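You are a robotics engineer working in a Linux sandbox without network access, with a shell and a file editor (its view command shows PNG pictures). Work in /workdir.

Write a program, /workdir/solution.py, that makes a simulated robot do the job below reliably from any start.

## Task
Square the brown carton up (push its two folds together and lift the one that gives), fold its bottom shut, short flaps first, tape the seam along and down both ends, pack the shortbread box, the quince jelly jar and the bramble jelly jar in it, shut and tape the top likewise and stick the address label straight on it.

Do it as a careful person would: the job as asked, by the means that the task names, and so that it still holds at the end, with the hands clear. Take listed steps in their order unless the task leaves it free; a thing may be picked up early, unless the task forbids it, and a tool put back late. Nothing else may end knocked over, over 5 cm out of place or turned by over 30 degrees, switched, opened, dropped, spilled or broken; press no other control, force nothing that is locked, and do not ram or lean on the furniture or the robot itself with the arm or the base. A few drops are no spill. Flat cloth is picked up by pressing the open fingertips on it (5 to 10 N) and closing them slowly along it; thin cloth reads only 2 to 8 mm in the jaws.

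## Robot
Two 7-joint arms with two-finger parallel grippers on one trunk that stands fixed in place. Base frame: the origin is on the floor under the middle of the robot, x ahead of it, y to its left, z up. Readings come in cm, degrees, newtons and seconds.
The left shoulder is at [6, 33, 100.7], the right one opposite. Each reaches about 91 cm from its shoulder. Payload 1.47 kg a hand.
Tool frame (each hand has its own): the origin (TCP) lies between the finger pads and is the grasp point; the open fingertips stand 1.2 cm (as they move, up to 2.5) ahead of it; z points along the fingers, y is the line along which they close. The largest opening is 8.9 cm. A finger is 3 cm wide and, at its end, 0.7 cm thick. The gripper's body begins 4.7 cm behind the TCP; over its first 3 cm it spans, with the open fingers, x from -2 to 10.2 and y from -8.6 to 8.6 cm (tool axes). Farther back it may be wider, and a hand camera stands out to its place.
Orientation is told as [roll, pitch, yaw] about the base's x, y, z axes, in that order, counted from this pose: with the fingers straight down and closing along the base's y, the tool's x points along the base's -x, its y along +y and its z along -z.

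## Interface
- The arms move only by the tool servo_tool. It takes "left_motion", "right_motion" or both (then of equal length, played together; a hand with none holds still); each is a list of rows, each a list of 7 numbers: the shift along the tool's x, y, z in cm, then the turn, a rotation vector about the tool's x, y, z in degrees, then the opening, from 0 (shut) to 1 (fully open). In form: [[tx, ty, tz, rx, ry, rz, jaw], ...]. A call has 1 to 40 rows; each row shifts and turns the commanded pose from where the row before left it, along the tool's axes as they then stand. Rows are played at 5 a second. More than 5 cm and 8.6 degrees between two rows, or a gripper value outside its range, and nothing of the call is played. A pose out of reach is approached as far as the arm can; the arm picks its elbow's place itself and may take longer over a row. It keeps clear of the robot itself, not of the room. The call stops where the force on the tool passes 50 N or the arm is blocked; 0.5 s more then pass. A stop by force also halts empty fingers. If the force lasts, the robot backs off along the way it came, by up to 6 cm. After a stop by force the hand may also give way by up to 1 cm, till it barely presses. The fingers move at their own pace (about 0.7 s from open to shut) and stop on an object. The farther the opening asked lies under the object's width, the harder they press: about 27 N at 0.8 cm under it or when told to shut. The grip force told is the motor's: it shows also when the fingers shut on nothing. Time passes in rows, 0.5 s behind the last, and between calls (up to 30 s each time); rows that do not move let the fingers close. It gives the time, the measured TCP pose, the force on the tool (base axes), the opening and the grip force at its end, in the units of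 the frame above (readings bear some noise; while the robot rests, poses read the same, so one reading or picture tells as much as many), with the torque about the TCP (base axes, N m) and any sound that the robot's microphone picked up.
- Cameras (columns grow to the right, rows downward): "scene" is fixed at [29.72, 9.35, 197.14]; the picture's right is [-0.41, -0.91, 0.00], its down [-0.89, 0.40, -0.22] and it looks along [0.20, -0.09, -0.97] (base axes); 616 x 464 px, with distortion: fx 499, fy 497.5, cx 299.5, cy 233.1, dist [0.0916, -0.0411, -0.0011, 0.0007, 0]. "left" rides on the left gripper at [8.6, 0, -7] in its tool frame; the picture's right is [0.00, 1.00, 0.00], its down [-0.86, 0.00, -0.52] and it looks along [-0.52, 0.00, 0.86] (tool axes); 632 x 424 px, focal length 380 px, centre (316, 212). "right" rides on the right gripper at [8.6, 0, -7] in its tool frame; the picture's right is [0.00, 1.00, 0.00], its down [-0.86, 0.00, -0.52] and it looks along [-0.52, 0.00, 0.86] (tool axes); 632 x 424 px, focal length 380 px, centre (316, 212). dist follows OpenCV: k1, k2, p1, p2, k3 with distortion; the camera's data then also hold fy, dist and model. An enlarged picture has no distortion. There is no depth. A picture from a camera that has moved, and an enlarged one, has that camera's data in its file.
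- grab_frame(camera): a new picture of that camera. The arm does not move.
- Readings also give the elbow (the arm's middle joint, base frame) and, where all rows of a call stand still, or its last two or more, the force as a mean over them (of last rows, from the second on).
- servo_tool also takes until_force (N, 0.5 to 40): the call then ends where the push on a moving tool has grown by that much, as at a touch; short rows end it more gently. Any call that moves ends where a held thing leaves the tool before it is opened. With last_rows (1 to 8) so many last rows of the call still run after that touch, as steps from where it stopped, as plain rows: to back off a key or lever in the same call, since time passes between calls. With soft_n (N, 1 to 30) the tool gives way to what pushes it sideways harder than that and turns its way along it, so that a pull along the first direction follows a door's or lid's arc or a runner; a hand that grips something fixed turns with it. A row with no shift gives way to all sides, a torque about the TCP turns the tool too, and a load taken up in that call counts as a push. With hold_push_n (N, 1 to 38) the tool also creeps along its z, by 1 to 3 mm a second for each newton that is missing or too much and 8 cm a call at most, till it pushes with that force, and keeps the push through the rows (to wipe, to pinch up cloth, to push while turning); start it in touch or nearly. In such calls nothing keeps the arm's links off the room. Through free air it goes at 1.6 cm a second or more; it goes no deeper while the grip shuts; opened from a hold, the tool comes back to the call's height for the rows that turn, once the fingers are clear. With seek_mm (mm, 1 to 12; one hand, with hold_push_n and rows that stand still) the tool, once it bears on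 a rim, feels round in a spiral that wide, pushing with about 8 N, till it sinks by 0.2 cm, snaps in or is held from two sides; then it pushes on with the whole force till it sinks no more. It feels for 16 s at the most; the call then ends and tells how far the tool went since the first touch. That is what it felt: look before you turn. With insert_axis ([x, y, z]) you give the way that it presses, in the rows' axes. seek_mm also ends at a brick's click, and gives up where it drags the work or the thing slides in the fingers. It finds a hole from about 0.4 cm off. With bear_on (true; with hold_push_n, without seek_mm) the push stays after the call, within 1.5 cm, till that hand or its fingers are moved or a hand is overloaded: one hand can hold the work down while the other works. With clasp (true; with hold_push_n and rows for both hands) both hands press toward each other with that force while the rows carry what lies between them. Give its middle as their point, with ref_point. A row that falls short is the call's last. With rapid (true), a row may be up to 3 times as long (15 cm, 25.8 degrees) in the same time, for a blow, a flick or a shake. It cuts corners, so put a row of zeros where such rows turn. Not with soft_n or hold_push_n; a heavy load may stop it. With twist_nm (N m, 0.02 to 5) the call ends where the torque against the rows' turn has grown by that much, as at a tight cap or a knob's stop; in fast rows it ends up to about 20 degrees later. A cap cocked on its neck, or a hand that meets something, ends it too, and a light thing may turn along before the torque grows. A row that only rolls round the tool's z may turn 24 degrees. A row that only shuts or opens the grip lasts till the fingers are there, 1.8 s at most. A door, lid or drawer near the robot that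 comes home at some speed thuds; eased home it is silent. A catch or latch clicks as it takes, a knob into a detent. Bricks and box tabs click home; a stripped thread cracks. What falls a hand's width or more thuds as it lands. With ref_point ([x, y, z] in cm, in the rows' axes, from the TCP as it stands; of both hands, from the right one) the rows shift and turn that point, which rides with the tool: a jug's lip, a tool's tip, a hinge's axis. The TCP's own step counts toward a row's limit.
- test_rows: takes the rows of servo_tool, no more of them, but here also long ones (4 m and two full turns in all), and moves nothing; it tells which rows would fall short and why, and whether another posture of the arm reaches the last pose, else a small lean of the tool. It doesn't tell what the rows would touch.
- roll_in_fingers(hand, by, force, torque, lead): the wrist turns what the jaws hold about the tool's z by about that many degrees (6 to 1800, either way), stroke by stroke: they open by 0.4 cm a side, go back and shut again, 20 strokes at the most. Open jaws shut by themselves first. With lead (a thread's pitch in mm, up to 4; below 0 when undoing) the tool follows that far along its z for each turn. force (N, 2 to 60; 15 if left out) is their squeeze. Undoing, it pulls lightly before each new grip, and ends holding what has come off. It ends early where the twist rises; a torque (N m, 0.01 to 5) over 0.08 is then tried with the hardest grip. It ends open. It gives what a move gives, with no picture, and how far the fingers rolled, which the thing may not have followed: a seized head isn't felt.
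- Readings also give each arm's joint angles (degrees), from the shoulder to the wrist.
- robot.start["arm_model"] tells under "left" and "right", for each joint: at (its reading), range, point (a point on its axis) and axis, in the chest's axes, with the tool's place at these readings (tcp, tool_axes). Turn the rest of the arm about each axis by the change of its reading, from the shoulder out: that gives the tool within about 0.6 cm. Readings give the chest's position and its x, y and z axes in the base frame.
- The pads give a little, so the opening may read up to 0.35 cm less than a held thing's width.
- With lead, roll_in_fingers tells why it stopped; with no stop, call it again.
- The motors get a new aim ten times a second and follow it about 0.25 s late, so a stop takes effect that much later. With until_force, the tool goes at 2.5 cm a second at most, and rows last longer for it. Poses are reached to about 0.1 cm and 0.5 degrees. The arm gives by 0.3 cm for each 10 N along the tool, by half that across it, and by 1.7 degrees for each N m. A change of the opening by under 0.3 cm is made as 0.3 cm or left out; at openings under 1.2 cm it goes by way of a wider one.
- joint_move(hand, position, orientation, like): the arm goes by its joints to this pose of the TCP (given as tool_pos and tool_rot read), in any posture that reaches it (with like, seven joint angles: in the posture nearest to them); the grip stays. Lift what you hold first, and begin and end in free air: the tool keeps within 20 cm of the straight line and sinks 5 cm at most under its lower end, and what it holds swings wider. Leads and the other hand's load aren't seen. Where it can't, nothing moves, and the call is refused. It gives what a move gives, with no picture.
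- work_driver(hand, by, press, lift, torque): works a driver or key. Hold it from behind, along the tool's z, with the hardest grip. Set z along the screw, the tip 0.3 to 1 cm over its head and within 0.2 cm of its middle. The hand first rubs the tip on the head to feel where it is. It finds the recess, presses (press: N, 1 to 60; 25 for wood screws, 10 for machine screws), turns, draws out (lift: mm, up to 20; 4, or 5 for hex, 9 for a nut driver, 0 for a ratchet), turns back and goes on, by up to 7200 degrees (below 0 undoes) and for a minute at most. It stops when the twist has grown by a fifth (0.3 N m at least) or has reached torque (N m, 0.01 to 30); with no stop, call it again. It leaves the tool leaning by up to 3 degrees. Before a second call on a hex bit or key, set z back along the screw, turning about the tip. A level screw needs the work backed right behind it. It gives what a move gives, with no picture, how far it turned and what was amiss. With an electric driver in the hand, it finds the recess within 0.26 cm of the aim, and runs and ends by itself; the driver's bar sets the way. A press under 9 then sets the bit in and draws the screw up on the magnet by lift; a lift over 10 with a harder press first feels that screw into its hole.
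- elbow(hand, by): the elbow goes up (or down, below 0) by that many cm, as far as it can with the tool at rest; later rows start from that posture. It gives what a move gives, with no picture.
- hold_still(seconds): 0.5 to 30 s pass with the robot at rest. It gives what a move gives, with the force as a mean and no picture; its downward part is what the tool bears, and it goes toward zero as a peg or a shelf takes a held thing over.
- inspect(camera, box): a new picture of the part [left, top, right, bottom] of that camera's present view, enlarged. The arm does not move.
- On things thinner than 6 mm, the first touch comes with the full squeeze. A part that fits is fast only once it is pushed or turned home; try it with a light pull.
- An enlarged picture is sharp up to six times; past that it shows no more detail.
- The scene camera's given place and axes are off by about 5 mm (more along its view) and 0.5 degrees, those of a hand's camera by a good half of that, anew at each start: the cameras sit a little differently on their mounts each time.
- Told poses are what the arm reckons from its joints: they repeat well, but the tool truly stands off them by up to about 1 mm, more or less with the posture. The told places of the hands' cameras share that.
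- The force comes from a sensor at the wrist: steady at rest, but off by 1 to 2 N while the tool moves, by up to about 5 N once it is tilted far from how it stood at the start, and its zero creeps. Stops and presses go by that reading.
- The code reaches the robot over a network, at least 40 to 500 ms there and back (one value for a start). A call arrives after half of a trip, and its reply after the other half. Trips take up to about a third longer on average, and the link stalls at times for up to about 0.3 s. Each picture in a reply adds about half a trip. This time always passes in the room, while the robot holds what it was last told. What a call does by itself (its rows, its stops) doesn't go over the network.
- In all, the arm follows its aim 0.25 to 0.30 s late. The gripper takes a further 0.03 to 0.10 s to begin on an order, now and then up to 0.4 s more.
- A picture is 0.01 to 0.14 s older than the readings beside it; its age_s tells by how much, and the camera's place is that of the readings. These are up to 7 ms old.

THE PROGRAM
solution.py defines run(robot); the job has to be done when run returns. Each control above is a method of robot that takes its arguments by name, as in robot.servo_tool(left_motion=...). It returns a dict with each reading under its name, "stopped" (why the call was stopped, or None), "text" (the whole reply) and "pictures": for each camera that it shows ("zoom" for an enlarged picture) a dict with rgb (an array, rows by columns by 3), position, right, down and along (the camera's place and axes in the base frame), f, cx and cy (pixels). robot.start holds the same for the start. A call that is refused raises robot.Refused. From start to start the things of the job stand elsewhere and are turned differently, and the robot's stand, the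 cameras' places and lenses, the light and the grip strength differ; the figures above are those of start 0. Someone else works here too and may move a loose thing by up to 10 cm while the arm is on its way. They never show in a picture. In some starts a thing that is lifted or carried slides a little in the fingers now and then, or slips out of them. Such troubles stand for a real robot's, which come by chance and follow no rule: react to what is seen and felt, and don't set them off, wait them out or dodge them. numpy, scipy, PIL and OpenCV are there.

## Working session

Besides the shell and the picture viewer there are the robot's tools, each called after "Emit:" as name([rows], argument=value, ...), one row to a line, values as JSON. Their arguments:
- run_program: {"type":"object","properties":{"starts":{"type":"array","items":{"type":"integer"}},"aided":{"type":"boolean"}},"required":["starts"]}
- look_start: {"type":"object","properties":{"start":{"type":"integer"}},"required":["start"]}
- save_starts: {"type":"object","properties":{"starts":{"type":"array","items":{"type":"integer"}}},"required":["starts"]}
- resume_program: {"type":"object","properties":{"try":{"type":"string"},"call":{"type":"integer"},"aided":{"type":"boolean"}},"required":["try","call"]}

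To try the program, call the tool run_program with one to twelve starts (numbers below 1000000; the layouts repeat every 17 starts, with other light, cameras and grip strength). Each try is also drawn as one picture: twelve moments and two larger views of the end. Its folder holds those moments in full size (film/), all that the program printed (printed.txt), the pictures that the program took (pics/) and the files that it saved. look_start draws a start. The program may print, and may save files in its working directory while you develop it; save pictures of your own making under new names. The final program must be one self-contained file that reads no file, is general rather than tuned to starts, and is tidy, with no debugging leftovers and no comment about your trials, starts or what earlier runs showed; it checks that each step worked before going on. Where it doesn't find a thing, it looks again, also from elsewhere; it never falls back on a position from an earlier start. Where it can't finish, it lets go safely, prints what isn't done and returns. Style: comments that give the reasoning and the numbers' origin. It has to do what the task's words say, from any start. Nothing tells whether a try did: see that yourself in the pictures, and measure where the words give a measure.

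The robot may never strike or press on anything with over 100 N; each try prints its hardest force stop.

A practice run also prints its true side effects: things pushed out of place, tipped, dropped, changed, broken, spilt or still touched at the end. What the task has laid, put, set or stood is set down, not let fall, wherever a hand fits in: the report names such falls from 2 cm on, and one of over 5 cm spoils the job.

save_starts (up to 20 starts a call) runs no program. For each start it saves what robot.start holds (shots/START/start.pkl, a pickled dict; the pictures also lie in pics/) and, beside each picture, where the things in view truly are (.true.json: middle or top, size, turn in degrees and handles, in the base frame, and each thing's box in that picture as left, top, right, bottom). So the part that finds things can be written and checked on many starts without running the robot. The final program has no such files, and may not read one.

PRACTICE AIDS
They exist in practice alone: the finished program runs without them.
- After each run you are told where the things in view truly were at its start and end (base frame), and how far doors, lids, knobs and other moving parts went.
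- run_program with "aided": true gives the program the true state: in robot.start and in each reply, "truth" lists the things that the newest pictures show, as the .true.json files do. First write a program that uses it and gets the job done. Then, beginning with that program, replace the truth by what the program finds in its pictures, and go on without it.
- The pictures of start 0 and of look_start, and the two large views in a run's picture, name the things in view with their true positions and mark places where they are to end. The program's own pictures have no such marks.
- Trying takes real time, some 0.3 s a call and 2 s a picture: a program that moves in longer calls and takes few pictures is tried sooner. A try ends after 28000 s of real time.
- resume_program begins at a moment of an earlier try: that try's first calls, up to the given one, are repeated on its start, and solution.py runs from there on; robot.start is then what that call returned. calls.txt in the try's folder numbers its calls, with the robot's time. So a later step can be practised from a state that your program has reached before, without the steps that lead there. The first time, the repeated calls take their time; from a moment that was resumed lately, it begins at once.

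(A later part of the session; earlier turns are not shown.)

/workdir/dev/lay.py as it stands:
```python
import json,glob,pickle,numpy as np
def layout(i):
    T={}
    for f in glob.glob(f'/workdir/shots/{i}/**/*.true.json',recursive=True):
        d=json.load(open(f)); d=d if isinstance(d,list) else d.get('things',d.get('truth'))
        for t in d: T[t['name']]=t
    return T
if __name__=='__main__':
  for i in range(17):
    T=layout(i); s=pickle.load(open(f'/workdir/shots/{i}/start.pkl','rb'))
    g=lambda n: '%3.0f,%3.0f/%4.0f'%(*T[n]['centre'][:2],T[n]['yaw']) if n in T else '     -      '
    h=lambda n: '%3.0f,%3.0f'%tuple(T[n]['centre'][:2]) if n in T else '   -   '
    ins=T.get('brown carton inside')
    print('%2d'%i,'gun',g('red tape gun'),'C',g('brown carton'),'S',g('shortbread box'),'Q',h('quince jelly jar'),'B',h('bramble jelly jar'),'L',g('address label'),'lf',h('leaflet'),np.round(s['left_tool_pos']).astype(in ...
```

```bash
cd /workdir; cat src/p1_see.py; cat src/dbg.py src/x2.py
```

```text
# ---------------------------------------------------------------- seeing
#
# Only the hands' cameras are used: they are the truer ones and can go close.
# Each thing is a set of convex bodies of one colour. Its outline is first slid
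# over a plan of the table, and then drawn onto the edges in the pictures.

PLAN_STEP = 0.5
PLAN_X = np.arange(35, 105, PLAN_STEP)  # all that the arms reach, and a margin
PLAN_Y = np.arange(-100, 100, PLAN_STEP)
MOUNT_ERROR = vec(*[math.radians(0.3)] * 3, 0.25, 0.25, 0.5)  # of a hand's camera, as specified


class View:
    """A picture with its pixels sorted by colour."""

    def __init__(self, picture, mount):
        self.mount = mount  # turn and shift that correct the camera's told place; shared
        self.eye = vec(*picture["position"])
        self.axes = np.array([picture[k] for k in ("right", "down", "along")], float)
        self.focal, self.centre = picture["f"], vec(picture["cx"], picture["cy"])
        self.size = picture["rgb"].shape[:2]
        # Log ratios of the channels, less those of the green table top, depend neither on
        # the light's strength nor on its cast. The limits lie midway between the colours.
        logs = np.log(cv2.GaussianBlur(picture["rgb"].astype(np.float32), (0, 0), 0.8) + 4)
        light, red, blue = logs[..., 1], logs[..., 0] - logs[..., 1], logs[..., 2] - logs[..., 1]
        top = (abs(red + 0.12) < 0.16) & (abs(blue + 0.2) < 0.22) & (red + blue < -0.12) & (light > 3.8)
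        if not top.any():
            top[:] = True
        light, red, blue = (c - np.median(c[top]) for c in (light, red, blue))
        self.light, self.red, self.blue = light, red, blue
        table = (red > -0.25) & (red - blue < 0.33) & (red + blue < 0.14) & (blue < 0.16) & (light > -1.2)
        dark = (light < -0.9) & (abs(red) < 0.6) & ~table
        white = (light > 0.3) & (red + blue > 0.08) & (red < 0.4)
        self.masks = {
            "table": table,
            "ground": table | ((red > 0.4) & (red < 0.95) & (blue > -0.36 * red) & (light > -1.5)),  # or the floor
            "dark": dark,
            "card": (red > 0.15) & (red < 0.9) & (blue < -0.42 * red) & (red - blue > 0.33),
            "red": ((red + 2.5 * blue > 0.9) & (red > 0.5) & (light + red > -0.7)
                    | (red > 0.38) & (blue > 0.08) & (light > -0.2)),  # or pink with glare
            "blue": (blue - red > 0.35) & (blue > 0.2) & (red < 0),
            "green": (red < -0.25) & (blue < 0),
            "white": white,
        }
        for name in ("red", "blue", "white"):  # print and glare count as part of a thing
            mask = cv2.medianBlur(self.masks[name].astype(np.uint8), 3)
            for rim in cv2.findContours(mask, cv2.RETR_EXTERNAL, cv2.CHAIN_APPROX_SIMPLE)[0]:
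                hull = cv2.convexHull(rim)
                whole = cv2.contourArea(rim) > 0.8 * cv2.contourArea(hull)
                cv2.drawContours(mask, [hull if whole else rim], -1, 1, cv2.FILLED)
            self.masks[name] = mask > 0
        # The box is green round white panels, which join its parts where glare has split them.
        green = cv2.medianBlur(self.masks["green"].astype(np.uint8), 3)
        _, patches = cv2.connectedComponents(cv2.dilate(green | self.masks["white"], np.ones((5, 5), np.uint8)))
        for patch in np.unique(patches[green > 0]):
            cv2.fillConvexPoly(green, cv2.convexHull(cv2.findNonZero(green * (patches == patch))), 1)
        self.masks["green"] = green > 0

    def against(self, colour):
        """Where a thing of that colour surely is not.

        Card bears tape and print and has dark edges; glare may whiten any colour.
        """
        if colour == "card":
            return self.masks["ground"]
        return ~self.masks[colour] & ((self.light < 0.3) | (colour == "white"))

    def project(self, points, mount=None):
        mount = self.mount if mount is None else mount
        local = (points - self.eye) @ self.axes.T
        local = local + np.cross(mount[:3], local) + mount[3:]
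        return self.centre - 0.5 + self.focal * local[..., :2] / np.maximum(local[..., 2:], 1)

    def sample(self, image, pixels):
        """The image at these pixels; zero outside the picture."""
        return cv2.remap(image.astype(np.float32), pixels.astype(np.float32), None, cv2.INTER_LINEAR)

    def plan(self, image, height):
        """The image laid onto the plan's grid at that height."""
        grid = np.dstack(np.broadcast_arrays(PLAN_X[:, None], PLAN_Y[None], height))
        return self.sample(image, self.project(grid))


def slab(corner, *edges):
    return np.array([corner + i * edges[0] + j * edges[1] + k * edges[2]
                     for i in (0, 1) for j in (0, 1) for k in (0, 1)])


def block(middle, size):
    return slab(vec(*middle) - vec(*size) / 2, *np.diag(size))


def drum(middle, radius, low, high):
    return np.array([vec(*middle, z) + heading(a) * radius for a in range(0, 360, 15) for z in (low, high)])


def carton_bodies(skew, first, second):
    """The twelve panels: x along the carton, z toward the first end, origin between the walls.

    skew is the angle between the walls; first and second are how far the flaps of the two
    ends are folded in, in the order front (-y), +x, back, -x.
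    """
    across = heading(skew) * WIDTH
    start = -X * LENGTH / 2 - Y * WIDTH / 2
    corners = [start, start + X * LENGTH, start + X * LENGTH + across, start + across]
    bodies = []
    for i in range(4):
        a, b = corners[i], corners[(i + 1) % 4]
        along = unit(b - a)
        out = vec(along[1], -along[0], 0)
        height = SHORT_WALL if i % 2 else LONG_WALL
        lap, inset = 0.15, 0.22  # a wall runs on past its crease; a flap stops short of it
        bodies.append(slab(a - along * lap - UP * height / 2, b - a + 2 * lap * along, UP * height, out * BOARD))
        for end, angle in ((UP, first[i]), (-UP, second[i])):
            bodies.append(slab(a + along * inset + end * height / 2, b - a - 2 * inset * along,
                               (end * cosd(angle) - out * sind(angle)) * FLAP,
                               (out * cosd(angle) + end * sind(angle)) * BOARD))
    return bodies


# bodies(*form) gives the bodies over the origin on the table. form holds the expected values
# of what may bend, slack their spread. level is the height at which the plan is searched,
# period the turn after which the thing looks the same (0 if round).
Shape = namedtuple("Shape", "colour bodies level period form slack", defaults=((), ()))
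Found = namedtuple("Found", "at yaw form match")


def lying(skew, slack, far_shut=False):
    """The carton on a long wall, its origin under that wall's middle; form: skew, flaps."""
    def bodies(skew, *flaps):
        onto_side = np.array([[1, 0, 0], [0, 0, -1], [0, 1, 0]])
        return [b @ onto_side.T + UP * SIDE for b in carton_bodies(skew, flaps[:4], flaps[4:])]
    flaps = [0] * 4 + [90 * far_shut] * 4
    return Shape("card", bodies, 0.5 + 6 * sind(skew), 360 if far_shut or skew < 80 else 180,
                 (skew, *flaps), (slack, *[0.1 + slack / 4] * 8))


def standing(foot, short=0, far=0, near=0, slack=6):
    """The carton on an end, foot under the walls' middle; form: skew, upper flaps, lower flaps."""
    def bodies(skew, *flaps):
        return [b - X * WIDTH / 2 * cosd(skew) + UP * foot for b in carton_bodies(skew, flaps[:4], flaps[4:])]
    lower, give = (90, 0.1) if foot == SHUT_END else (0, 2)
    return Shape("card", bodies, foot, 180, (90, near, short, far, short, *[lower] * 4),
                 (1.5, *[slack] * 4, *[give] * 4))


# The other things, measured on them. The gun's origin is under the middle of its handle.
LABEL_HEIGHT = 7.5
FLAT, SQUARED = lying(2, 0.5), lying(85, 5)
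GUN = Shape("red", lambda: [block((0.6, 0, 2.9), (12.8, 1.9, 2.6)), drum((12.95, 2.78), 3.58, 5.35, 5.45)], 5, 360)
LABEL = Shape("white", lambda z: [block((0, 0, z), (10, 5.6, 0.02))], LABEL_HEIGHT, 180, (LABEL_HEIGHT,), (0.1,))
SHORTBREAD = Shape("green", lambda: [block((0, 0, 2.25), (11, 5, 4.5))], 3, 180)
QUINCE, BRAMBLE = (Shape(c, lambda: [drum((0, 0), 2.25, 5.0, 6.0)], 5.5, 0) for c in ("red", "blue"))


def placed(shape, table, x, y, yaw, *form):
    spin = turn(UP, yaw).T
    return [b @ spin + vec(x, y, table) for b in shape.bodies(*form)]


def silhouette(size, outlines):
    mask = np.zeros(size, np.uint8)
    for points in outlines:
        cv2.fillConvexPoly(mask, cv2.convexHull(np.round(points * 16).astype(np.int32)), 1, shift=4)
    return mask


def search_plan(views, shape, table, guess, yaws, radius):
    """The x, y and yaw at which the thing's colour best fills its outline and ends at it."""
    level = table + shape.level
    evidence = []
    for view in views:
        mine = view.masks[shape.colour]
        hidden = view.masks["dark"] & ~mine & (shape.colour != "white")  # behind a finger
        evidence.append(view.plan(np.where(mine, 1, -1) * ~hidden, level))
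    witnesses = sum(view.plan(np.ones(view.size), level) for view in views)
    allowed = np.hypot(PLAN_X[:, None] - guess[0], PLAN_Y[None] - guess[1]) < radius
    half = 60  # cells; the flat carton reaches 25 cm from its origin
    best = (-np.inf,)
    for yaw in yaws:
        bodies = placed(shape, table, *guess[:2], yaw, *shape.form)
        score = 0
        for view, seen in zip(views, evidence):
            cast = [view.eye + (b - view.eye) * (level - view.eye[2]) / (b[:, 2:] - view.eye[2]) for b in bodies]
            inner = silhouette((2 * half + 1,) * 2, [(c[:, 1::-1] - guess[1::-1]) / PLAN_STEP + half for c in cast])
            ring = cv2.dilate(inner, np.ones((5, 5), np.uint8)) - inner
            pattern = (inner / inner.sum() - ring / ring.sum()).astype(np.float32)
            score = score + cv2.filter2D(seen, -1, pattern, borderType=cv2.BORDER_CONSTANT)
        score /= np.maximum(1, cv2.filter2D(witnesses, -1, abs(pattern) / 2))  # the mean over the views
        i, j = np.unravel_index(np.argmax(np.where(allowed, score, -np.inf)), allowed.shape)
        best = max(best, (score[i, j], PLAN_X[i], PLAN_Y[j], yaw))
    return vec(*best[1:])


def edge_matches(view, shape, bodies, span):
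    """Points on the outline (as weights on the bodies' corners), their outward normals, and how
    many pixels out from each the picture's edge lies (nan where there is none within span)."""
    outlines = [view.project(b) for b in bodies]
    corners = np.vstack(outlines)
    weights, normals, first = [], [], 0
    for points in outlines:
        hull = cv2.convexHull(points.astype(np.float32), returnPoints=False).ravel() + first
        for i, j in zip(hull, np.roll(hull, -1)):
            step = corners[j] - corners[i]
            count = int(np.clip(np.linalg.norm(step) / 4 + 0.5, 0, 100))
            for share in (np.arange(count) + 0.5) / max(count, 1):
                row = np.zeros(len(corners))
                row[[i, j]] = 1 - share, share
                weights.append(row)
                normals.append(unit(step) @ [[0, -1], [1, 0]])
        first += len(points)
    weights, normals = np.reshape(weights, (-1, len(corners))), np.reshape(normals, (-1, 2))
    if len(weights):
        beyond = (weights @ corners)[:, None] + normals[:, None] * vec(2, 4)[:, None]
        free = view.sample(1 - silhouette(view.size, outlines), beyond).min(1) > 0.6
        weights, normals = weights[free], normals[free]
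    if not len(weights):
        return weights, normals, np.zeros(0)
    steps = np.arange(-span - 3, span + 4.0)
    lines = (weights @ corners)[:, None] + normals[:, None] * steps[:, None]
    mine = view.sample(view.masks[shape.colour], lines)
    rest = view.sample(view.against(shape.colour), lines)
    edge = ((rest[:, 3:-3] < 0.5) & (rest[:, 4:-2] >= 0.5) & (rest[:, 6:] >= 0.5)
            & (np.maximum(mine[:, :-6], mine[:, 2:-4]) > 0.5))
    where = steps[3:-3] + (0.5 - rest[:, 3:-3]) / np.maximum(rest[:, 4:-2] - rest[:, 3:-3], 1e-3)
    where = np.where(edge, where, np.inf)
    offsets = where[np.arange(len(where)), np.argmin(abs(where), 1)]
    return weights, normals, np.where(np.isfinite(offsets), offsets, np.nan)


def agreement(views, shape, bodies):
    """Near 1 if the colour fills the outline and ends there, to 0.3 cm; parts out of view count against it."""
    right = wrong = in_view = 0
    for view in views:
        outlines = [view.project(b) for b in bodies]
        corners = np.vstack(outlines)
        in_view += np.mean(np.all((corners > 0) & (corners < view.size[::-1]), 1))
        inside = silhouette(view.size, outlines)
        cm = view.focal / np.linalg.norm(bodies[0].mean(0) - view.eye)
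        depth, gap = (cv2.distanceTransform(m, cv2.DIST_L2, 3) / cm for m in (inside, 1 - inside))
        mine = view.masks[shape.colour]
        hidden = view.masks["dark"] & ~mine
        right += np.sum(mine & (depth > 0))
        wrong += (np.sum(view.against(shape.colour) & ~hidden & (depth > 0.3)) + np.sum(mine & (gap > 0.3) & (gap < 2))
                  + 0.1 * np.sum(hidden & (depth > 0.3)))
    return min(1, in_view) * right / max(1, right + 5 * wrong)


def fit(views, shape, table, pose, mounts=()):
    """Draws the outline onto the pictures' edges by robust least squares, from pose on.

    The given camera mounts are fitted along with it and corrected in place.
    """
    own = 3 + len(shape.form)
    values = np.concatenate([pose, shape.form, *mounts])
    prior = np.concatenate([pose, shape.form, np.zeros(6 * len(mounts))])
    spread = np.concatenate([[5, 5, 20], shape.slack, *[MOUNT_ERROR] * len(mounts)])

    def projected(values):
        corners = np.vstack(placed(shape, table, *values[:own]))
        trial = {id(m): values[own + 6 * k:own + 6 * k + 6] for k, m in enumerate(mounts)}
        return [view.project(corners, trial.get(id(view.mount))) for view in views]

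    for span in (18, 14, 10, 7, 5, 4, 3, 3):
        bodies = placed(shape, table, *values[:own])
        matches = [edge_matches(view, shape, bodies, span) for view in views]
        offsets = np.concatenate([m[2] for m in matches])
        seen = np.isfinite(offsets)
        if seen.sum() < 12:
            return Found(vec(*values[:2], table), values[2], values[3:own], 0.0)

        def outward(values):
            return np.concatenate([np.sum(w @ p * n, 1) for (w, n, _), p in zip(matches, projected(values))])[seen]

        base = outward(values)
        slope = np.array([outward(values + d) - base for d in np.diag(spread * 1e-3)]).T * 1e3
        step = np.zeros(len(values))
        for _ in range(4):
            # Neighbours on one edge share their error, so each counts as good to 2 pixels only.
            trust = 1 / (1 + ((offsets[seen] - slope @ step) / (span / 3)) ** 2) / 2 ** 2
            step = np.linalg.solve(slope.T * trust @ slope + np.eye(len(step)),
                                   slope.T * trust @ offsets[seen] + (prior - values) / spread)
        values = values + step * spread
        for k, mount in enumerate(mounts):
            mount[:] = values[own + 6 * k:own + 6 * k + 6]
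    match = agreement(views, shape, placed(shape, table, *values[:own]))
    return Found(vec(*values[:2], table), values[2], values[3:own], match)


def find(views, shape, table, guess, yaw=0, radius=200, yaw_range=180):
    """Looks for the thing within radius of guess and yaw_range of yaw."""
    reach = min(yaw_range, shape.period / 2)
    x, y, yaw = search_plan(views, shape, table, guess, yaw + np.arange(-reach, reach + 1, 10), radius)
    yaws = yaw + np.arange(-6, 7, 3) if shape.period else [0]
    return fit(views, shape, table, search_plan(views, shape, table, vec(x, y), yaws, 5))



# ======================= development overlay =======================
import json, pickle, base64, traceback, time
from PIL import Image
FIRST, LAST, STATE = 0, 99, None
#CONFIG
def log(*a):
    with open('log.txt', 'a') as f: print(*a, file=f)
class Spy:
    def __init__(s, r): s.r = r; s.start = r.start; s.Refused = r.Refused; s.n = 0; s.T = {}; s.pic = 0; s.t = 0
    def __getattr__(s, name):
        def call(**kw):
            import sys
            fr = sys._getframe(1); who = []
            while fr and len(who) < 2:
                if fr.f_code.co_name not in ('move', 'go', 'shift', 'grip', 'approach', 'picture', 'look', 'travel', 'ready', '<listcomp>', '<lambda>', 'roll', 'press'): who.append(f'{fr.f_code.co_name}:{fr.f_lineno}')
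                fr = fr.f_back
            try: r = getattr(s.r, name)(**kw)
            except s.Refused as e: s.n += 1; log(s.n, 'REFUSED', name, who, e); raise
            s.n += 1; f = lambda a, n=1: ','.join(f'{x:.{n}f}' for x in a)
            if name == 'grab_frame':
                p = r['pictures'][kw['camera']]; nm = f'v{s.n:03d}_{kw["camera"]}'
                json.dump({k: (v.tolist() if hasattr(v, 'tolist') else v) for k, v in p.items() if k != 'rgb'} | {'truth': r.get('truth')}, open(nm + '.json', 'w')); Image.fromarray(p['rgb']).save(nm + '.png')
                s.T.update({t['name']: t for t in r.get('truth') or []}); log(s.n, 'PIC', nm, who[0])
                return r
            hands = [h for h in HANDS if h + '_motion' in kw or kw.get('hand') == h]
            extra = [l[:150] for l in r['text'].split('\n') if not l.startswith(('left_', 'right_', 'chest', 't:', 'left joints', 'right joints', 'stops so far', 'hardest'))]
            log(s.n, f"[{r['t']:.0f}]", who[0], *[f"{h[0].upper()} {f(r[h+'_tool_pos'])} F {f(r[h+'_ft_force'], 0)} w{r[h+'_grip_width']:.1f} j {f(r[h+'_joint angles'], 0)}" for h in hands], *[e.replace('the force on the tool changed by as much as was asked; the commanded pose now is', 'TOUCH').replace('; the commanded pose is now the measured one', '') for e in extra])
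            return r
        return call
_find, _fit = find, fit
SPY = None
def fit(views, shape, table, pose, *a, **kw):
    r = _fit(views, shape, table, pose, *a, **kw)
    log('   FIT', shape.colour, f'lv{shape.level:.1f}', np.round(shape.form[:3], 0).tolist(), '->', np.round(r.at[:2], 2).tolist(), round(r.yaw, 1), np.round(r.form, 1 if len(r.form) < 5 else 0).tolist(), f'm{r.match:.2f}')
    return r
_see = Job.see_carton
def see(self, *shapes):
    try: return _see(self, *shapes)
    finally:
        c = SPY.T.get('brown carton')
        if c: log('   TRUE', c['centre'], c['yaw'], c['tilt'], *[''.join(w[0] for w in k.split()[2:]) + f"={t['now']:.0f}" for k, t in sorted(SPY.T.items()) if 'now' in t and abs(t['now']) > 2.5])
        SPY.T.clear()
Job.see_carton = see
_wd = Job.withdraw
def wd(self):
    import sys
    e = sys.exc_info()[1]
    if e: log('!! ', type(e).__name__, e, [f'{f.name}:{f.lineno}' for f in traceback.extract_tb(e.__traceback__)][-4:])
    _wd(self)
Job.withdraw = wd
_steps = Job.steps
def dump(job):
    d = dict(table=job.table, mounts=job.mounts, free=np.packbits(job.free).tobytes(), goods={g.name: tuple(f) for g, f in job.goods.items()}, **{k: tuple(getattr(job, k)) for k in ('carton', 'gun', 'label')})
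    d['extra'] = {k: tuple(v) for k, v in vars(job).items() if isinstance(v, Found) and k not in d}
    return base64.b85encode(__import__('zlib').compress(pickle.dumps(d))).decode()
def restore(job, text):
    d = pickle.loads(__import__('zlib').decompress(base64.b85decode(text)))
    job.table, job.mounts = d['table'], d['mounts']
    job.free = np.unpackbits(np.frombuffer(d['free'], np.uint8)).reshape(len(PLAN_X), -1) > 0
    job.goods = {g: Found(*d['goods'][g.name]) for g in GOODS if g.name in d['goods']}
    for k in ('carton', 'gun', 'label'): setattr(job, k, Found(*d[k]))
    for k, v in d['extra'].items(): setattr(job, k, Found(*v))
    for h in HANDS: job.arms.aim[h] = job.arms.aim[h]._replace(jaw=min(1, job.arms.width(h) / STROKE))
def steps(self):
    if STATE: restore(self, STATE[0]); SPY.n = STATE[1]
    def wrapped(i, name, f):
        def g():
            log('=====', i, name, 'call', SPY.n)
            if i: open(f'state{i}.txt', 'w').write(repr((dump(self), SPY.n)))
            f()
            if i == LAST: open(f'state{i+1}.txt', 'w').write(repr((dump(self), SPY.n)))
            if i == 1: log('   MOUNTS', round(self.table, 2), *[(np.degrees(m[:3]).round(2).tolist(), m[3:].round(2).tolist()) for m in self.mounts.values()])
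        return name, g
    return [wrapped(i, *s) for i, s in enumerate(_steps(self)) if FIRST <= i <= LAST]
Job.steps = steps
_run = run
def run(robot):
    global SPY
    SPY = Spy(robot); _run(SPY); log('===== end', SPY.n)
_ha = Job.handle_area
def ha(self):
    a = _ha(self); P = self.arms.measured('right'); t = SPY.T.get('red tape gun')
    log('   HANDLE', a, t and np.concatenate([P.axes.T @ (vec(*c) - P.at) for c in (t['centre'], t['handles'][0])]).round(1).tolist()); return a
Job.handle_area = ha
# logs the held thing's true pose in the hand after each call
_move = Arms.move
HELD = {}
def move(self, *a, **o):
    hand = self.carrying
    try: return _move(self, *a, **o)
    finally:
        if hand and hand in o:
            r = SPY.r.grab_frame(camera=hand); SPY.n += 1; P = self.measured(hand)
            ts = [t for t in r.get('truth') or [] if any(k in t['name'] for k in ('gun', 'jar', 'box', 'address'))]
            if ts:
                t = min(ts, key=lambda t: np.linalg.norm(vec(*(t.get('handles') or [t['centre']])[0]) - P.at))
                q = np.concatenate([P.axes.T @ (vec(*c) - P.at) for c in [t['centre']] + (t.get('handles') or [])[:1]])
                old = HELD.get(t['name'])
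                if old is None or len(old) != len(q) or abs(q - old).max() > 0.35 or not self.carrying:
                    HELD[t['name']] = q; log('   HELD', SPY.n, t['name'], np.round(q, 1).tolist(), 'tilt', t['tilt'], t['centre'], t['yaw'])
Arms.move = move
```

Emit:
resume_program(try="068_start2", call=155, aided=true)

```text
start 2: the program ran to its end; ended at 767 s after 227 calls; force stops 0; side effects: parcel gun is still touched; picture: runs/071_start2/film.png
truly, at the start (base frame, cm): brown carton middle [59.8, 9.5, 74.2], turned -94.0 degrees; shortbread box middle [62.1, 31.8, 76.2], turned -88.0 degrees; brown carton inside top [55.9, 9.8, 80.3], turned -94.0 degrees; quince jelly jar middle [70.6, 38.7, 77.0], turned -37.0 degrees; bramble jelly jar middle [71.6, 25.7, 77.0], turned 85.0 degrees; address label middle [65.9, -41.1, 81.5], turned -65.0 degrees; brown carton back bottom flap middle [51.3, -1.9, 75.0], turned to 0.0 degrees (shut 90.0, open 0.0); brown carton back wall middle [58.9, -2.4, 75.0], turned to 178.0 degrees (shut 90.0, open 0.0); brown carton left bottom flap middle [52.9, 14.6, 74.8], turned to 0.0 degrees (shut 90.0, open 0.0); brown carton front bottom flap middle [52.2, 10.1, 74.2], turned to 0.0 degrees (shut 90.0, open 0.0); brown carton back top flap middle [66.5, -3.0, 75.0], turned to 0.0 degrees (shut 90.0, open 0.0); brown carton left wall middle [60.2, 14.0, 74.8], turned to 2.0 degrees (shut 90.0, open 0.0)
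truly, at the end (base frame, cm): brown carton middle [58.7, -0.5, 84.6], turned -47.0 degrees; shortbread box middle [59.9, 44.5, 76.2], turned -88.0 degrees; brown carton inside top [63.2, 3.7, 88.6], turned -47.0 degrees; quince jelly jar middle [70.6, 38.7, 77.0], turned -37.0 degrees; bramble jelly jar middle [71.6, 25.7, 77.0], turned 85.0 degrees; address label middle [65.9, -41.1, 81.5], turned -65.0 degrees; red tape gun middle [61.5, -21.2, 90.5], turned -27.0 degrees; brown carton front bottom flap middle [60.3, 1.0, 91.3], turned to 47.7 degrees (shut 90.0, open 0.0); brown carton right bottom flap middle [68.4, -1.8, 89.0], turned to 86.1 degrees (shut 90.0, open 0.0); brown carton right wall middle [70.5, -4.1, 84.6], turned to 89.9 degrees (shut 90.0, open 0.0); brown carton left bottom flap middle [58.0, 9.3, 89.0], turned to 86.0 degrees (shut 90.0, open 0.0); brown carton front top flap middle [58.7, -0.5, 77.0], turned to -0.6 degrees (shut 90.0, open 0.0); brown carton right top flap middle [70.5, -4.1, 77.4], turned to -0.0 degrees (shut 90.0, open 0.0); brown carton left wall middle [55.9, 11.5, 84.6], turned to 89.9 degrees (shut 90.0, open 0.0); brown carton back bottom flap middle [66.0, 6.4, 91.2], turned to 49.0 degrees (shut 90.0, open 0.0); label stand middle [68.4, -40.0, 77.7], turned -65.0 degrees
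truly, parts that move: brown carton back bottom flap turns from 90 (shut) to 0 (open) degrees: 0 at the start, 0 to 91.7 on the way, 49 at the end; brown carton back wall turns from 90 (shut) to 0 (open) degrees: 178 at the start, 45 to 178 on the way, 90.1 at the end; brown carton left bottom flap turns from 90 (shut) to 0 (open) degrees: 0 at the start, 0 to 114.3 on the way, 86 at the end; brown carton front bottom flap turns from 90 (shut) to 0 (open) degrees: 0 at the start, 0 to 90.5 on the way, 47.7 at the end; brown carton back top flap turns from 90 (shut) to 0 (open) degrees: 0 at the start, -4.7 to 1.3 on the way, 1.3 at the end; brown carton left wall turns from 90 (shut) to 0 (open) degrees: 2 at the start, 2 to 135 on the way, 89.9 at the end; brown carton left top flap turns from 90 (shut) to 0 (open) degrees: 0 at the start, 0 to 0 on the way, 0 at the end; brown carton front top flap turns from 90 (shut) to 0 (open) degrees: 0 at the start, -0.6 to 6.1 on the way, -0.6 at the end
Stopped, since the right arm finds no way: it found no way there; nothing moved. Not done: taping the bottom.
```

```bash
cd /workdir; src/lg 071 155 260 j | cut -c1-260
```

```text
156 [330] see_carton:703 L 43.3,19.4,109.6 F 0,1,0 w8.9 j 25,-50,-5,160,-19,19,44
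157 [332] see_carton:703 L 43.4,19.4,109.6 F 0,1,0 w8.9 j 25,-50,-5,160,-19,19,44
158 PIC v158_left see_carton:703
159 [334] see_carton:703 L 55.0,31.0,106.0 F 0,-0,0 w8.9 j 5,2,-2,99,0,79,2
160 [337] see_carton:703 R 43.3,-6.7,109.5 F 0,0,-0 w8.9 j 1,-41,37,150,14,15,39
161 [338] see_carton:703 R 43.4,-6.7,109.6 F 1,0,0 w8.9 j 1,-41,37,150,14,15,39
162 PIC v162_right see_carton:703
163 [340] see_carton:703 R 55.0,-31.0,106.0 F -0,0,0 w8.9 j -2,2,5,99,0,79,2
   FIT card lv10.6 [90, 50, 86] -> [60.66, 6.3] -90.9 [88.0, 51.0, 84.0, 53.0, 86.0, 2.0, -0.0, 0.0, 0.0] m0.91
   FIT card lv10.6 [90, 90, 90] -> [60.73, 6.33] -90.9 [88.0, 90.0, 90.0, 89.0, 90.0, 1.0, -1.0, 0.0, 1.0] m0.85
   TRUE [54.6, 6.6, 84.6] -91.0 90 bbf=52 bw=92 fbf=47 lbf=87 lw=88 rbf=88 rw=88
164 [345] tape_holds:1388 L 48.4,24.4,106.0 F 0,1,0 w8.9 j 27,-39,-13,157,62,8,-27
165 PIC v165_left tape_holds:1388
166 [348] tape_holds:1388 L 55.0,31.1,106.0 F -0,-0,0 w8.9 j 9,2,-7,99,0,79,2
167 [350] tape_holds:1388 R 47.8,-11.4,106.0 F -0,1,0 w8.9 j 34,-27,-5,159,4,-12,41
168 PIC v168_right tape_holds:1388
169 [354] tape_holds:1388 R 55.0,-31.0,106.0 F 0,0,0 w8.9 j 6,2,-4,99,0,78,2
   FIT card lv10.6 [90, 50, 86] -> [60.66, 6.3] -90.9 [88.0, 51.0, 84.0, 53.0, 86.0, 2.0, -0.0, 0.0, 0.0] m0.91
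   FIT card lv10.6 [90, 90, 90] -> [60.73, 6.33] -90.9 [88.0, 90.0, 90.0, 89.0, 90.0, 1.0, -1.0, 0.0, 1.0] m0.85
   TRUE [54.6, 6.6, 84.6] -91.0 90 bbf=52 bw=92 fbf=47 lbf=87 lw=88 rbf=88 rw=88
170 [360] carry:1132 L 60.7,22.8,96.1 F -0,-0,-0 w3.6 j 5,11,-8,113,53,58,50 R 59.6,-10.2,96.0 F 0,0,0 w3.6 j 18,5,5,126,115,17,-11
171 [365] carry:1133 L 60.7,21.2,86.2 F -0,-0,-0 w3.6 j 5,20,-6,116,62,50,39 R 59.6,-8.7,86.0 F 0,0,1 w3.6 j 16,18,6,124,138,23,-37
172 [366] squeeze:1105 L 60.8,19.9,86.2 F -0,8,0 w3.6 j 7,20,-5,116,62,48,40 R 59.8,-7.2,86.1 F 0,-8,2 w3.6 j 19,19,6,122,142,21,-39
173 [369] carry:1136 L 54.4,12.6,86.2 F -5,8,4 w3.6 j 20,9,6,132,105,9,41 R 67.9,-10.8,86.0 F 4,-7,2 w3.6 j 5,35,3,100,78,50,-8
174 [370] carry:1138 L 53.7,13.6,86.3 F -0,0,0 w3.6 j 20,7,6,135,106,10,39 R 68.4,-11.2,86.0 F -0,0,0 w3.6 j 4,36,3,98,77,52,-8
175 [372] carry:1139 L 52.0,16.2,104.3 F -0,0,0 w3.6 j 8,-20,8,140,44,28,100 R 70.1,-13.8,104.0 F -0,0,1 w3.6 j 2,25,-0,89,64,63,14
176 [375] see_carton:703 R 55.0,-30.9,106.0 F 0,0,0 w3.6 j 8,2,-6,100,0,78,2
177 [377] see_carton:703 L 44.2,14.5,109.5 F 0,1,0 w3.6 j 23,-43,3,156,-22,15,53
178 [379] see_carton:703 L 44.2,14.5,109.6 F 0,1,0 w8.8 j 24,-43,2,156,-21,16,53
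179 PIC v179_left see_carton:703
180 [381] see_carton:703 L 55.0,31.0,106.0 F -0,-0,0 w8.8 j 3,2,-1,99,0,78,2
181 [383] see_carton:703 R 44.1,-11.6,109.5 F -0,0,0 w3.6 j 7,-42,25,154,13,14,32
182 [385] see_carton:703 R 44.2,-11.6,109.5 F 0,1,-0 w8.9 j 6,-43,26,154,13,14,33
183 PIC v183_right see_carton:703
184 [388] see_carton:703 R 55.0,-31.0,106.1 F -0,0,0 w8.9 j -3,2,5,99,-0,79,2
   FIT card lv10.6 [90, 50, 86] -> [61.59, 1.36] -57.5 [90.0, 53.0, 86.0, 50.0, 86.0, 0.0, 1.0, 0.0, 0.0] m0.92
   FIT card lv10.6 [90, 90, 90] -> [61.6, 1.37] -57.5 [90.0, 90.0, 90.0, 92.0, 90.0, 0.0, 0.0, 0.0, 0.0] m0.86
   TRUE [56.4, -2.0, 84.6] -57.0 90 bbf=49 bw=90 fbf=47 lbf=86 lw=90 rbf=86 rw=90
185 [393] pick_gun:1246 R 61.7,-26.2,97.1 F 0,0,0 w8.9 j -5,18,14,94,-5,69,-174
186 PIC v186_right pick_gun:1247
   FIT red lv5.0 [] -> [62.53, -26.3] 4.6 [] m0.99
187 [397] pick_gun:1255 R 65.4,-26.0,84.1 F 0,0,0 w5.4 j -2,33,11,94,-7,54,-174
188 [400] pick_gun:1256 R 65.4,-26.1,77.1 F -0,0,0 w5.4 j -4,40,13,96,-11,46,-172
189 [402] pick_gun:1257 R 65.4,-26.1,77.2 F 0,0,0 w2.2 j -4,39,13,96,-11,46,-171
190 PIC v190_right handle_area:1270
   HANDLE 25705 [-6.6, 1.8, 0.2, 2.7, 0.1, 0.3]
191 [405] pick_gun:1264 R 61.8,-26.6,88.7 F -0,0,-4 w2.2 j 2,67,15,27,-11,121,-175 right hand out of reach, approached as far as the arm can: row 10 (row 10: joint 7 at its end (1 is at the shoulder); short by 1.4 cm and 3.0 degre
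192 [406] pick_gun:1264 R 60.7,-26.7,89.5 F -1,0,-4 w2.2 j 4,70,15,20,-11,127,-175 right hand out of reach, approached as far as the arm can: row 2 (row 2: joint 7 at its end (1 is at the shoulder); short by 1.3 cm and 3.0 degrees
193 [408] pick_gun:1264 R 60.5,-26.8,89.7 F -0,0,-4 w2.2 j 4,71,15,18,-11,128,-176 right hand out of reach, approached as far as the arm can: row 1 (row 1: joint 7 at its end (1 is at the shoulder); short by 1.2 cm and 3.0 degrees
   HELD 194 red tape gun [-6.5, 1.7, 0.3, 2.8, -0.0, 0.2] tilt 37 [65.4, -24.6, 85.6] 5.0
!!  Setback the arm met something or fell short ['pick_gun:1264', 'go:526', 'move:1633', 'move:516']
195 [410] stand_aside:675 L 48.1,51.3,110.9 F 0,0,0 w8.8 j -1,-12,-22,108,-1,74,-22
196 [412] return_gun:1281 R 60.2,-26.8,89.8 F -0,0,-4 w2.2 j 3,71,16,19,-11,128,-175 right hand out of reach, approached as far as the arm can: row 1 (row 1: joint 7 at its end (1 is at the shoulder); short by 1.0 cm and 3.0 degre
197 [413] return_gun:1281 R 60.3,-26.8,89.7 F -0,0,-4 w2.2 j 3,70,16,20,-11,128,-175 right hand out of reach, approached as far as the arm can: row 1 (row 1: joint 7 at its end (1 is at the shoulder); short by 0.7 cm and 1.0 degre
198 [416] return_gun:1281 R 65.6,-26.0,78.2 F 0,0,-4 w2.2 j -7,40,17,92,-14,51,-169
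200 [419] return_gun:1282 R 65.6,-25.9,77.2 F 1,0,-2 w2.2 j -8,40,17,95,-15,46,-169 stopped in row 6 (right hand): the force on the tool changed by as much as was asked; the commanded pose now lies on the row's line, as far along 
202 [421] return_gun:1284 R 65.5,-26.0,77.0 F 0,0,0 w5.3 j -7,40,17,95,-15,47,-168
203 [424] return_gun:1285 R 65.6,-25.9,99.1 F -0,0,0 w5.3 j -9,27,22,79,-10,76,-172
204 [428] return_gun:1286 R 55.0,-31.0,106.0 F -0,0,-0 w5.3 j -1,2,3,99,0,78,2
205 [429] withdraw:783 L 55.1,30.8,105.9 F 0,-0,0 w8.8 j 10,2,-8,99,0,79,2
206 [432] see_carton:703 L 44.3,14.5,109.6 F 0,1,0 w8.8 j 24,-42,2,156,-21,16,53
207 PIC v207_left see_carton:703
208 [435] see_carton:703 L 55.1,31.0,106.0 F 0,-0,0 w8.8 j 4,2,-2,99,0,78,2
209 [437] see_carton:703 R 44.3,-11.8,109.5 F 0,0,0 w5.3 j 6,-42,26,154,14,15,32
210 [439] see_carton:703 R 44.3,-11.8,109.5 F 0,0,-0 w8.9 j 6,-42,26,154,14,14,32
211 PIC v211_right see_carton:703
212 [442] see_carton:703 R 55.0,-31.0,106.0 F -0,1,0 w8.9 j -3,2,6,99,-0,79,3
   FIT card lv10.6 [90, 50, 86] -> [61.58, 1.35] -57.7 [90.0, 52.0, 86.0, 51.0, 85.0, 0.0, 1.0, 0.0, 0.0] m0.91
   FIT card lv10.6 [90, 90, 90] -> [61.58, 1.35] -57.7 [90.0, 90.0, 90.0, 92.0, 90.0, 0.0, 1.0, 0.0, 0.0] m0.86
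   TRUE [56.4, -2.0, 84.6] -57.0 90 bbf=49 bw=90 fbf=47 lbf=86 lw=90 rbf=86 rw=90
213 [448] carry:1132 L 52.5,15.2,96.3 F -0,0,0 w3.5 j 12,-11,10,143,64,16,82 R 69.6,-13.0,96.0 F -0,0,0 w3.6 j -4,30,9,94,66,56,5
214 [453] carry:1133 L 53.2,13.8,86.3 F -0,0,0 w3.5 j 16,6,9,135,106,10,38 R 68.8,-11.7,86.2 F -0,0,1 w3.6 j -3,38,11,97,72,50,-7
215 [454] squeeze:1105 L 54.3,12.6,86.2 F -5,8,3 w3.6 j 17,9,10,132,106,8,40 R 68.1,-10.7,86.2 F 4,-6,0 w3.6 j -2,36,12,99,74,48,-8
216 [457] carry:1136 L 61.3,18.3,86.2 F -1,8,0 w3.6 j 4,21,0,115,62,45,43 R 60.7,-8.8,86.1 F 0,-8,3 w3.6 j 7,20,16,121,138,21,-40
217 [458] carry:1138 L 61.1,19.2,86.2 F -0,-0,-0 w3.5 j 3,21,0,116,62,46,42 R 60.6,-9.7,86.2 F 0,0,0 w3.6 j 5,19,16,123,135,23,-38
218 [460] carry:1139 L 61.2,22.3,104.2 F -0,-0,-0 w3.5 j 1,7,-4,106,47,65,61 R 60.5,-12.7,104.1 F 0,0,0 w3.6 j 0,-4,18,126,88,20,16
219 [463] see_carton:703 R 55.0,-31.1,106.0 F -0,0,0 w3.6 j -7,2,9,99,-0,79,2
220 [466] see_carton:703 L 44.2,17.8,109.6 F 0,1,0 w3.5 j 24,-46,-3,158,-20,16,47
221 [467] see_carton:703 L 44.2,17.8,109.6 F 0,1,1 w8.9 j 24,-46,-3,158,-20,16,47
222 PIC v222_left see_carton:703
223 [470] see_carton:703 L 55.1,31.0,106.0 F 0,-0,0 w8.9 j 4,2,-2,99,0,79,2
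224 [472] see_carton:703 R 44.2,-8.4,109.6 F 0,1,-0 w3.6 j -2,-42,38,150,24,15,29
225 [474] see_carton:703 R 44.2,-8.4,109.6 F 0,0,-0 w8.8 j -2,-42,38,150,24,15,29
226 PIC v226_right see_carton:703
227 [477] see_carton:703 R 55.0,-30.9,106.0 F -0,0,-0 w8.8 j -2,2,5,99,-0,78,2
   FIT card lv10.6 [90, 50, 86] -> [61.4, 4.7] -89.9 [90.0, 51.0, 86.0, 51.0, 86.0, 1.0, -0.0, 0.0, 0.0] m0.92
   FIT card lv10.6 [90, 90, 90] -> [61.47, 4.72] -89.9 [90.0, 90.0, 90.0, 89.0, 90.0, 1.0, -0.0, 0.0, 0.0] m0.84
   TRUE [55.3, 4.7, 84.6] -90.0 90 bbf=49 bw=90 fbf=47 lbf=86 lw=90 rbf=86 rw=90
228 [481] tape_holds:1388 L 48.8,22.6,106.0 F 0,1,0 w8.9 j 31,-36,-11,156,68,4,-29
229 PIC v229_left tape_holds:1388
230 [484] tape_holds:1388 L 55.0,31.0,106.0 F 0,-1,0 w8.9 j 10,2,-7,99,0,79,2
231 [488] tape_holds:1388 R 49.0,-13.2,106.0 F -0,0,-0 w8.8 j 42,-28,-15,158,11,-10,31
232 PIC v232_right tape_holds:1388
233 [491] tape_holds:1388 R 55.0,-31.1,106.0 F -0,0,-0 w8.8 j 8,2,-6,99,0,78,2
   FIT card lv10.6 [90, 50, 86] -> [61.4, 4.7] -89.9 [90.0, 51.0, 86.0, 51.0, 86.0, 1.0, -0.0, 0.0, 0.0] m0.92
   FIT card lv10.6 [90, 90, 90] -> [61.47, 4.72] -89.9 [90.0, 90.0, 90.0, 89.0, 90.0, 1.0, -0.0, 0.0, 0.0] m0.84
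   TRUE [55.3, 4.7, 84.6] -90.0 90 bbf=49 bw=90 fbf=47 lbf=86 lw=90 rbf=86 rw=90
234 [496] carry:1132 L 61.1,21.3,96.2 F -1,-0,-0 w3.6 j 7,11,-8,113,54,56,52 R 60.5,-11.7,96.1 F -0,0,-0 w3.5 j 18,5,2,126,110,20,-8
235 [501] carry:1133 L 61.2,19.7,86.2 F -1,-0,0 w3.6 j 7,21,-5,116,64,47,40 R 60.5,-10.1,86.1 F 0,0,-0 w3.5 j 14,18,6,124,132,25,-33
236 [502] squeeze:1105 L 61.3,18.3,86.2 F -1,9,0 w3.6 j 8,21,-4,116,64,45,42 R 60.6,-8.7,86.1 F -0,-9,2 w3.6 j 16,19,6,122,136,23,-35
237 [506] carry:1136 L 54.5,12.7,86.2 F -6,8,5 w3.6 j 21,9,5,132,107,9,39 R 67.9,-10.8,86.1 F 5,-8,0 w3.6 j 5,35,3,100,79,51,-9
238 [507] carry:1138 L 53.7,13.6,86.2 F 0,1,0 w3.4 j 20,7,5,134,108,10,37 R 68.3,-11.2,86.1 F -0,0,0 w3.5 j 4,36,3,98,78,53,-8
239 [509] carry:1139 L 52.0,16.2,104.2 F 0,1,0 w3.4 j 9,-21,8,140,44,27,100 R 69.9,-13.8,104.0 F -0,-0,-0 w3.5 j 2,25,-0,89,65,64,14
240 [511] see_carton:703 R 55.1,-31.0,106.0 F -1,-0,-0 w3.5 j 8,2,-6,99,0,79,2
241 [513] see_carton:703 L 44.2,14.5,109.6 F 0,1,1 w3.4 j 24,-43,2,156,-22,15,53
242 [515] see_carton:703 L 44.2,14.5,109.6 F 0,1,1 w8.8 j 24,-43,2,156,-22,15,53
243 PIC v243_left see_carton:703
244 [518] see_carton:703 L 55.0,31.0,106.0 F 0,-1,0 w8.8 j 5,2,-2,99,0,79,2
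245 [520] see_carton:703 R 44.2,-11.7,109.6 F -0,0,-0 w3.5 j 6,-43,26,154,14,14,32
246 [521] see_carton:703 R 44.2,-11.7,109.6 F -0,0,-1 w8.9 j 6,-43,26,154,14,14,32
247 PIC v247_right see_carton:703
248 [524] see_carton:703 R 55.1,-31.0,106.0 F -1,0,-1 w8.9 j -3,2,5,99,-0,78,3
   FIT card lv10.6 [90, 50, 86] -> [61.59, 1.54] -57.8 [90.0, 51.0, 86.0, 50.0, 86.0, 1.0, 1.0, 0.0, 0.0] m0.91
   FIT card lv10.6 [90, 90, 90] -> [61.6, 1.54] -57.8 [90.0, 90.0, 90.0, 91.0, 90.0, 0.0, 1.0, 0.0, 0.0] m0.85
   TRUE [56.3, -1.7, 84.6] -58.0 90 bbf=49 bw=90 fbf=47 lbf=86 lw=90 rbf=86 rw=90
249 [530] pick_gun:1246 R 61.4,-26.4,97.0 F -1,0,-1 w8.9 j -6,17,15,95,-5,68,-174
250 PIC v250_right pick_gun:1247
   FIT red lv5.0 [] -> [62.77, -26.15] 4.7 [] m0.99
251 [533] pick_gun:1255 R 65.5,-25.8,84.0 F -0,0,-0 w5.3 j -5,33,14,93,-9,55,-172
252 [536] pick_gun:1256 R 65.5,-25.9,77.1 F -0,-0,-0 w5.3 j -3,40,12,95,-10,46,-172
253 [538] pick_gun:1257 R 65.5,-25.8,77.1 F -0,0,2 w2.2 j -3,40,12,95,-10,46,-172
254 PIC v254_right handle_area:1270
   HANDLE 25627 [-6.7, 1.8, 0.2, 2.6, 0.0, 0.2]
255 [542] pick_gun:1264 R 61.4,-26.5,89.0 F -1,0,-0 w0.0 j 4,69,11,22,-8,124,-176 right hand out of reach, approached as far as the arm can: row 10 (row 10: joint 7 at its end (1 is at the shoulder); short by 0.7 cm and 2.0 degree
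   HELD 256 red tape gun [-10.8, -1.4, 7.2, -4.3, -6.7, 11.8] tilt 0 [66.2, -27.5, 76.9] 28.0
!!  Dropped the right hand lost what it held ['go:526', 'move:1633', 'move:503', 'note:468']
257 [544] withdraw:778 R 61.4,-26.5,89.2 F -0,0,-0 w0.0 j 4,68,11,23,-8,124,-176 right hand out of reach, approached as far as the arm can: row 1 (row 1: joint 7 at its end (1 is at the shoulder); short by 1.7 cm and 0.0 degrees)
258 [545] withdraw:778 R 61.3,-26.5,89.3 F -1,0,-0 w0.0 j 4,68,11,23,-7,124,-176 right hand out of reach, approached as far as the arm can: row 1 (row 1: joint 7 at its end (1 is at the shoulder); short by 1.7 cm and 0.0 degrees)
259 [546] withdraw:778 R 61.3,-26.5,89.4 F -0,0,0 w0.0 j 4,68,11,23,-7,124,-176 right hand out of reach, approached as far as the arm can: row 1 (row 1: joint 7 at its end (1 is at the shoulder); short by 1.5 cm and 0.0 degrees)
260 [550] withdraw:783 R 55.0,-31.0,106.0 F -0,0,-0 w0.0 j 5,2,-2,99,0,79,2
```

```bash
cd /workdir; python dev/lay.py | cut -c1-220; src/lg 071 260 400 j | grep -v "see_carton\|FIT card\|TRUE\|carry\|squeeze\|tape_holds" | cut -c1-200 | tail -22
```

```text
 0 gun  72,-24/   5 C  69, 11/ -93 S  65, 41/-163 Q  56, 32 B  72, 28 L  63,-43/ -75 lf    -    [ 30  65 103] [ 45  -9 105] 380 False (424, 632)
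 1 gun  72,-19/   5 C  62, 18/ -82 S  66, 47/   8 Q  61, 37 B  78, 29 L  62,-36/ -78 lf    -    [ 27  67 109] [ 46  -7 103] 380 False (424, 632)
 2 gun      -       C  60, 10/ -94 S  62, 32/ -88 Q  71, 39 B  72, 26 L  66,-41/ -65 lf    -    [ 37  28 109] [ 38 -10 106] 380 False (424, 632)
 3 gun  72,-24/   5 C  66,  7/-107 S  72, 39/  94 Q  65, 28 B  76, 28 L  66,-38/-100 lf    -    [ 31  65 109] [ 44 -15 105] 380 False (424, 632)
 4 gun  72,-24/   5 C  61, 10/ -94 S  66, 32/ 108 Q  80, 28 B  63, 46 L  71,-41/ -74 lf    -    [ 47  26 101] [ 45 -11 102] 380 False (424, 632)
 5 gun      -       C  65,-18/-130 S  69,  6/-119 Q  58,  2 B  58, 17 L  65,-69/ -94 lf    -    [46  6 99] [ 40 -31 107] 380 False (424, 632)
 6 gun      -       C      -       S  75, 32/-120 Q  60, 22 B  71, 20 L  70,-46/-116 lf    -    [ 34  62 106] [ 38 -10 107] 380 False (424, 632)
 7 gun  72,-14/   5 C  62, 20/ -75 S  75, 40/ -26 Q  63, 39 B  58, 56 L  67,-32/-125 lf    -    [ 41  32 106] [46  1 99] 380 False (424, 632)
 8 gun  72,-24/   5 C  62,  8/ -78 S  76, 34/ -95 Q  65, 44 B  60, 25 L  61,-40/ -83 lf    -    [ 37  28 109] [45 -9 98] 380 False (424, 632)
 9 gun  72,-24/   5 C  63,  9/ -84 S  76, 30/-141 Q  64, 24 B  61, 38 L  65,-40/-126 lf    -    [ 38  27 109] [ 44 -13 103] 380 False (424, 632)
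10 gun  72,-19/   5 C  70, 13/ -93 S  74, 40/  44 Q  72, 30 B  60, 47 L  73,-37/ -77 lf    -    [ 51  41 105] [ 45  -9 104] 380 False (424, 632)
11 gun  72,-24/   5 C  63, 10/ -78 S  76, 28/ -73 Q  62, 31 B  61, 40 L  59,-42/-114 lf    -    [ 51  28 101] [46 -8 99] 380 False (424, 632)
12 gun      -       C      -       S  80, 31/ -96 Q  65, 27 B  60, 41 L  77,-40/ -84 lf    -    [ 31  64 105] [ 38 -10 107] 380 False (424, 632)
13 gun  72,-19/   5 C  69, 16/-103 S  78, 36/ 115 Q  64, 36 B  57, 52 L  61,-36/ -59 lf    -    [ 47  43 100] [ 45  -9 101] 380 False (424, 632)
14 gun      -       C  63, -3/ -96 S  78, 17/  78 Q  59, 18 B  56, 30 L  73,-49/ -88 lf    -    [ 41  22 105] [ 43 -16 106] 380 False (424, 632)
15 gun  72,-14/   5 C  69, 20/-120 S  74, 41/ 155 Q  59, 42 B  64, 54 L  74,-30/-111 lf    -    [ 44  47 101] [50 -3 99] 380 False (424, 632)
16 gun  72,-44/   5 C  64,-15/-119 S  65, 15/ -12 Q  68,  5 B  70, 27 L  60,-61/ -87 lf    -    [ 49   9 106] [ 44 -24 103] 380 False (424, 632)
358 [745] withdraw:783 L 55.0,31.1,106.0 F 0,-0,0 w3.5 j 6,2,-4,99,0,79,2
359 REFUSED joint_move ['withdraw:783', 'wd:1592'] it found no way there; nothing moved
361 [747] stand_aside:675 L 48.1,51.3,110.9 F 0,0,0 w3.5 j -1,-12,-22,108,-1,74,-22
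362 [748] return_gun:1281 R 58.3,-20.6,96.7 F -1,0,-4 w2.2 j -7,70,46,21,-5,131,-126 right hand out of reach, approached as far as the arm can: row 1 (row 1: the arm is stretched; short by 0.7 cm and 
363 [749] return_gun:1281 R 58.1,-20.7,96.7 F -0,0,-3 w2.2 j -7,70,46,20,-5,132,-127 right hand out of reach, approached as far as the arm can: row 1 (row 1: the arm is stretched; short by 0.8 cm and 
364 [750] return_gun:1281 R 58.0,-20.8,96.6 F -0,0,-4 w2.2 j -8,70,46,21,-5,132,-127 right hand out of reach, approached as far as the arm can: row 1 (row 1: the arm is stretched; short by 0.7 cm and 
366 [753] withdraw:783 L 55.0,31.1,106.0 F 0,-0,0 w3.5 j 9,2,-7,99,0,79,2
367 REFUSED joint_move ['withdraw:783', 'wd:1592'] it found no way there; nothing moved
369 [755] stand_aside:675 L 47.9,51.5,111.0 F -0,0,0 w3.5 j -2,-12,-21,108,-0,74,-23
370 [756] return_gun:1281 R 58.0,-20.9,96.6 F -1,0,-4 w2.2 j -7,70,47,20,-6,133,-127 right hand out of reach, approached as far as the arm can: row 1 (row 1: the arm is stretched; short by 0.6 cm and 
371 [757] return_gun:1281 R 57.9,-20.9,96.6 F -1,0,-4 w2.2 j -5,72,46,15,-7,135,-128 right hand out of reach, approached as far as the arm can: row 1 (row 1: the arm is stretched; short by 0.6 cm and 
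372 [758] return_gun:1281 R 57.8,-21.0,96.6 F -0,0,-4 w2.2 j -7,70,47,20,-6,133,-128 right hand out of reach, approached as far as the arm can: row 1 (row 1: the arm is stretched; short by 0.6 cm and 
374 [760] withdraw:783 L 55.0,31.0,106.0 F -0,-0,0 w3.5 j 8,2,-6,99,0,79,2
375 REFUSED joint_move ['withdraw:783', 'wd:1592'] it found no way there; nothing moved
!!  Failed the right arm finds no way: it found no way there; nothing moved ['done:1416', 'bring:1124', 'achieve:746', 'attempt:766']
376 [762] stand_aside:675 L 47.9,51.5,111.0 F 0,0,0 w3.5 j -4,-12,-20,108,0,74,-23
377 [763] return_gun:1281 R 57.8,-21.1,96.5 F -1,0,-4 w2.2 j -7,70,47,20,-7,133,-128 right hand out of reach, approached as far as the arm can: row 1 (row 1: the arm is stretched; short by 0.5 cm and 
378 [764] return_gun:1281 R 57.7,-21.2,96.6 F -1,0,-3 w2.2 j -8,70,47,22,-7,133,-129 right hand out of reach, approached as far as the arm can: row 1 (row 1: the arm is stretched; short by 0.6 cm and 
379 [765] return_gun:1281 R 57.5,-21.2,96.5 F -1,1,-4 w2.2 j -5,72,47,15,-8,136,-129 right hand out of reach, approached as far as the arm can: row 1 (row 1: the arm is stretched; short by 0.5 cm and 
381 [767] withdraw:783 L 55.0,31.0,106.0 F -0,0,0 w3.5 j 8,2,-5,99,0,79,2
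382 REFUSED joint_move ['withdraw:783', 'wd:1592'] it found no way there; nothing moved
===== end 382
```

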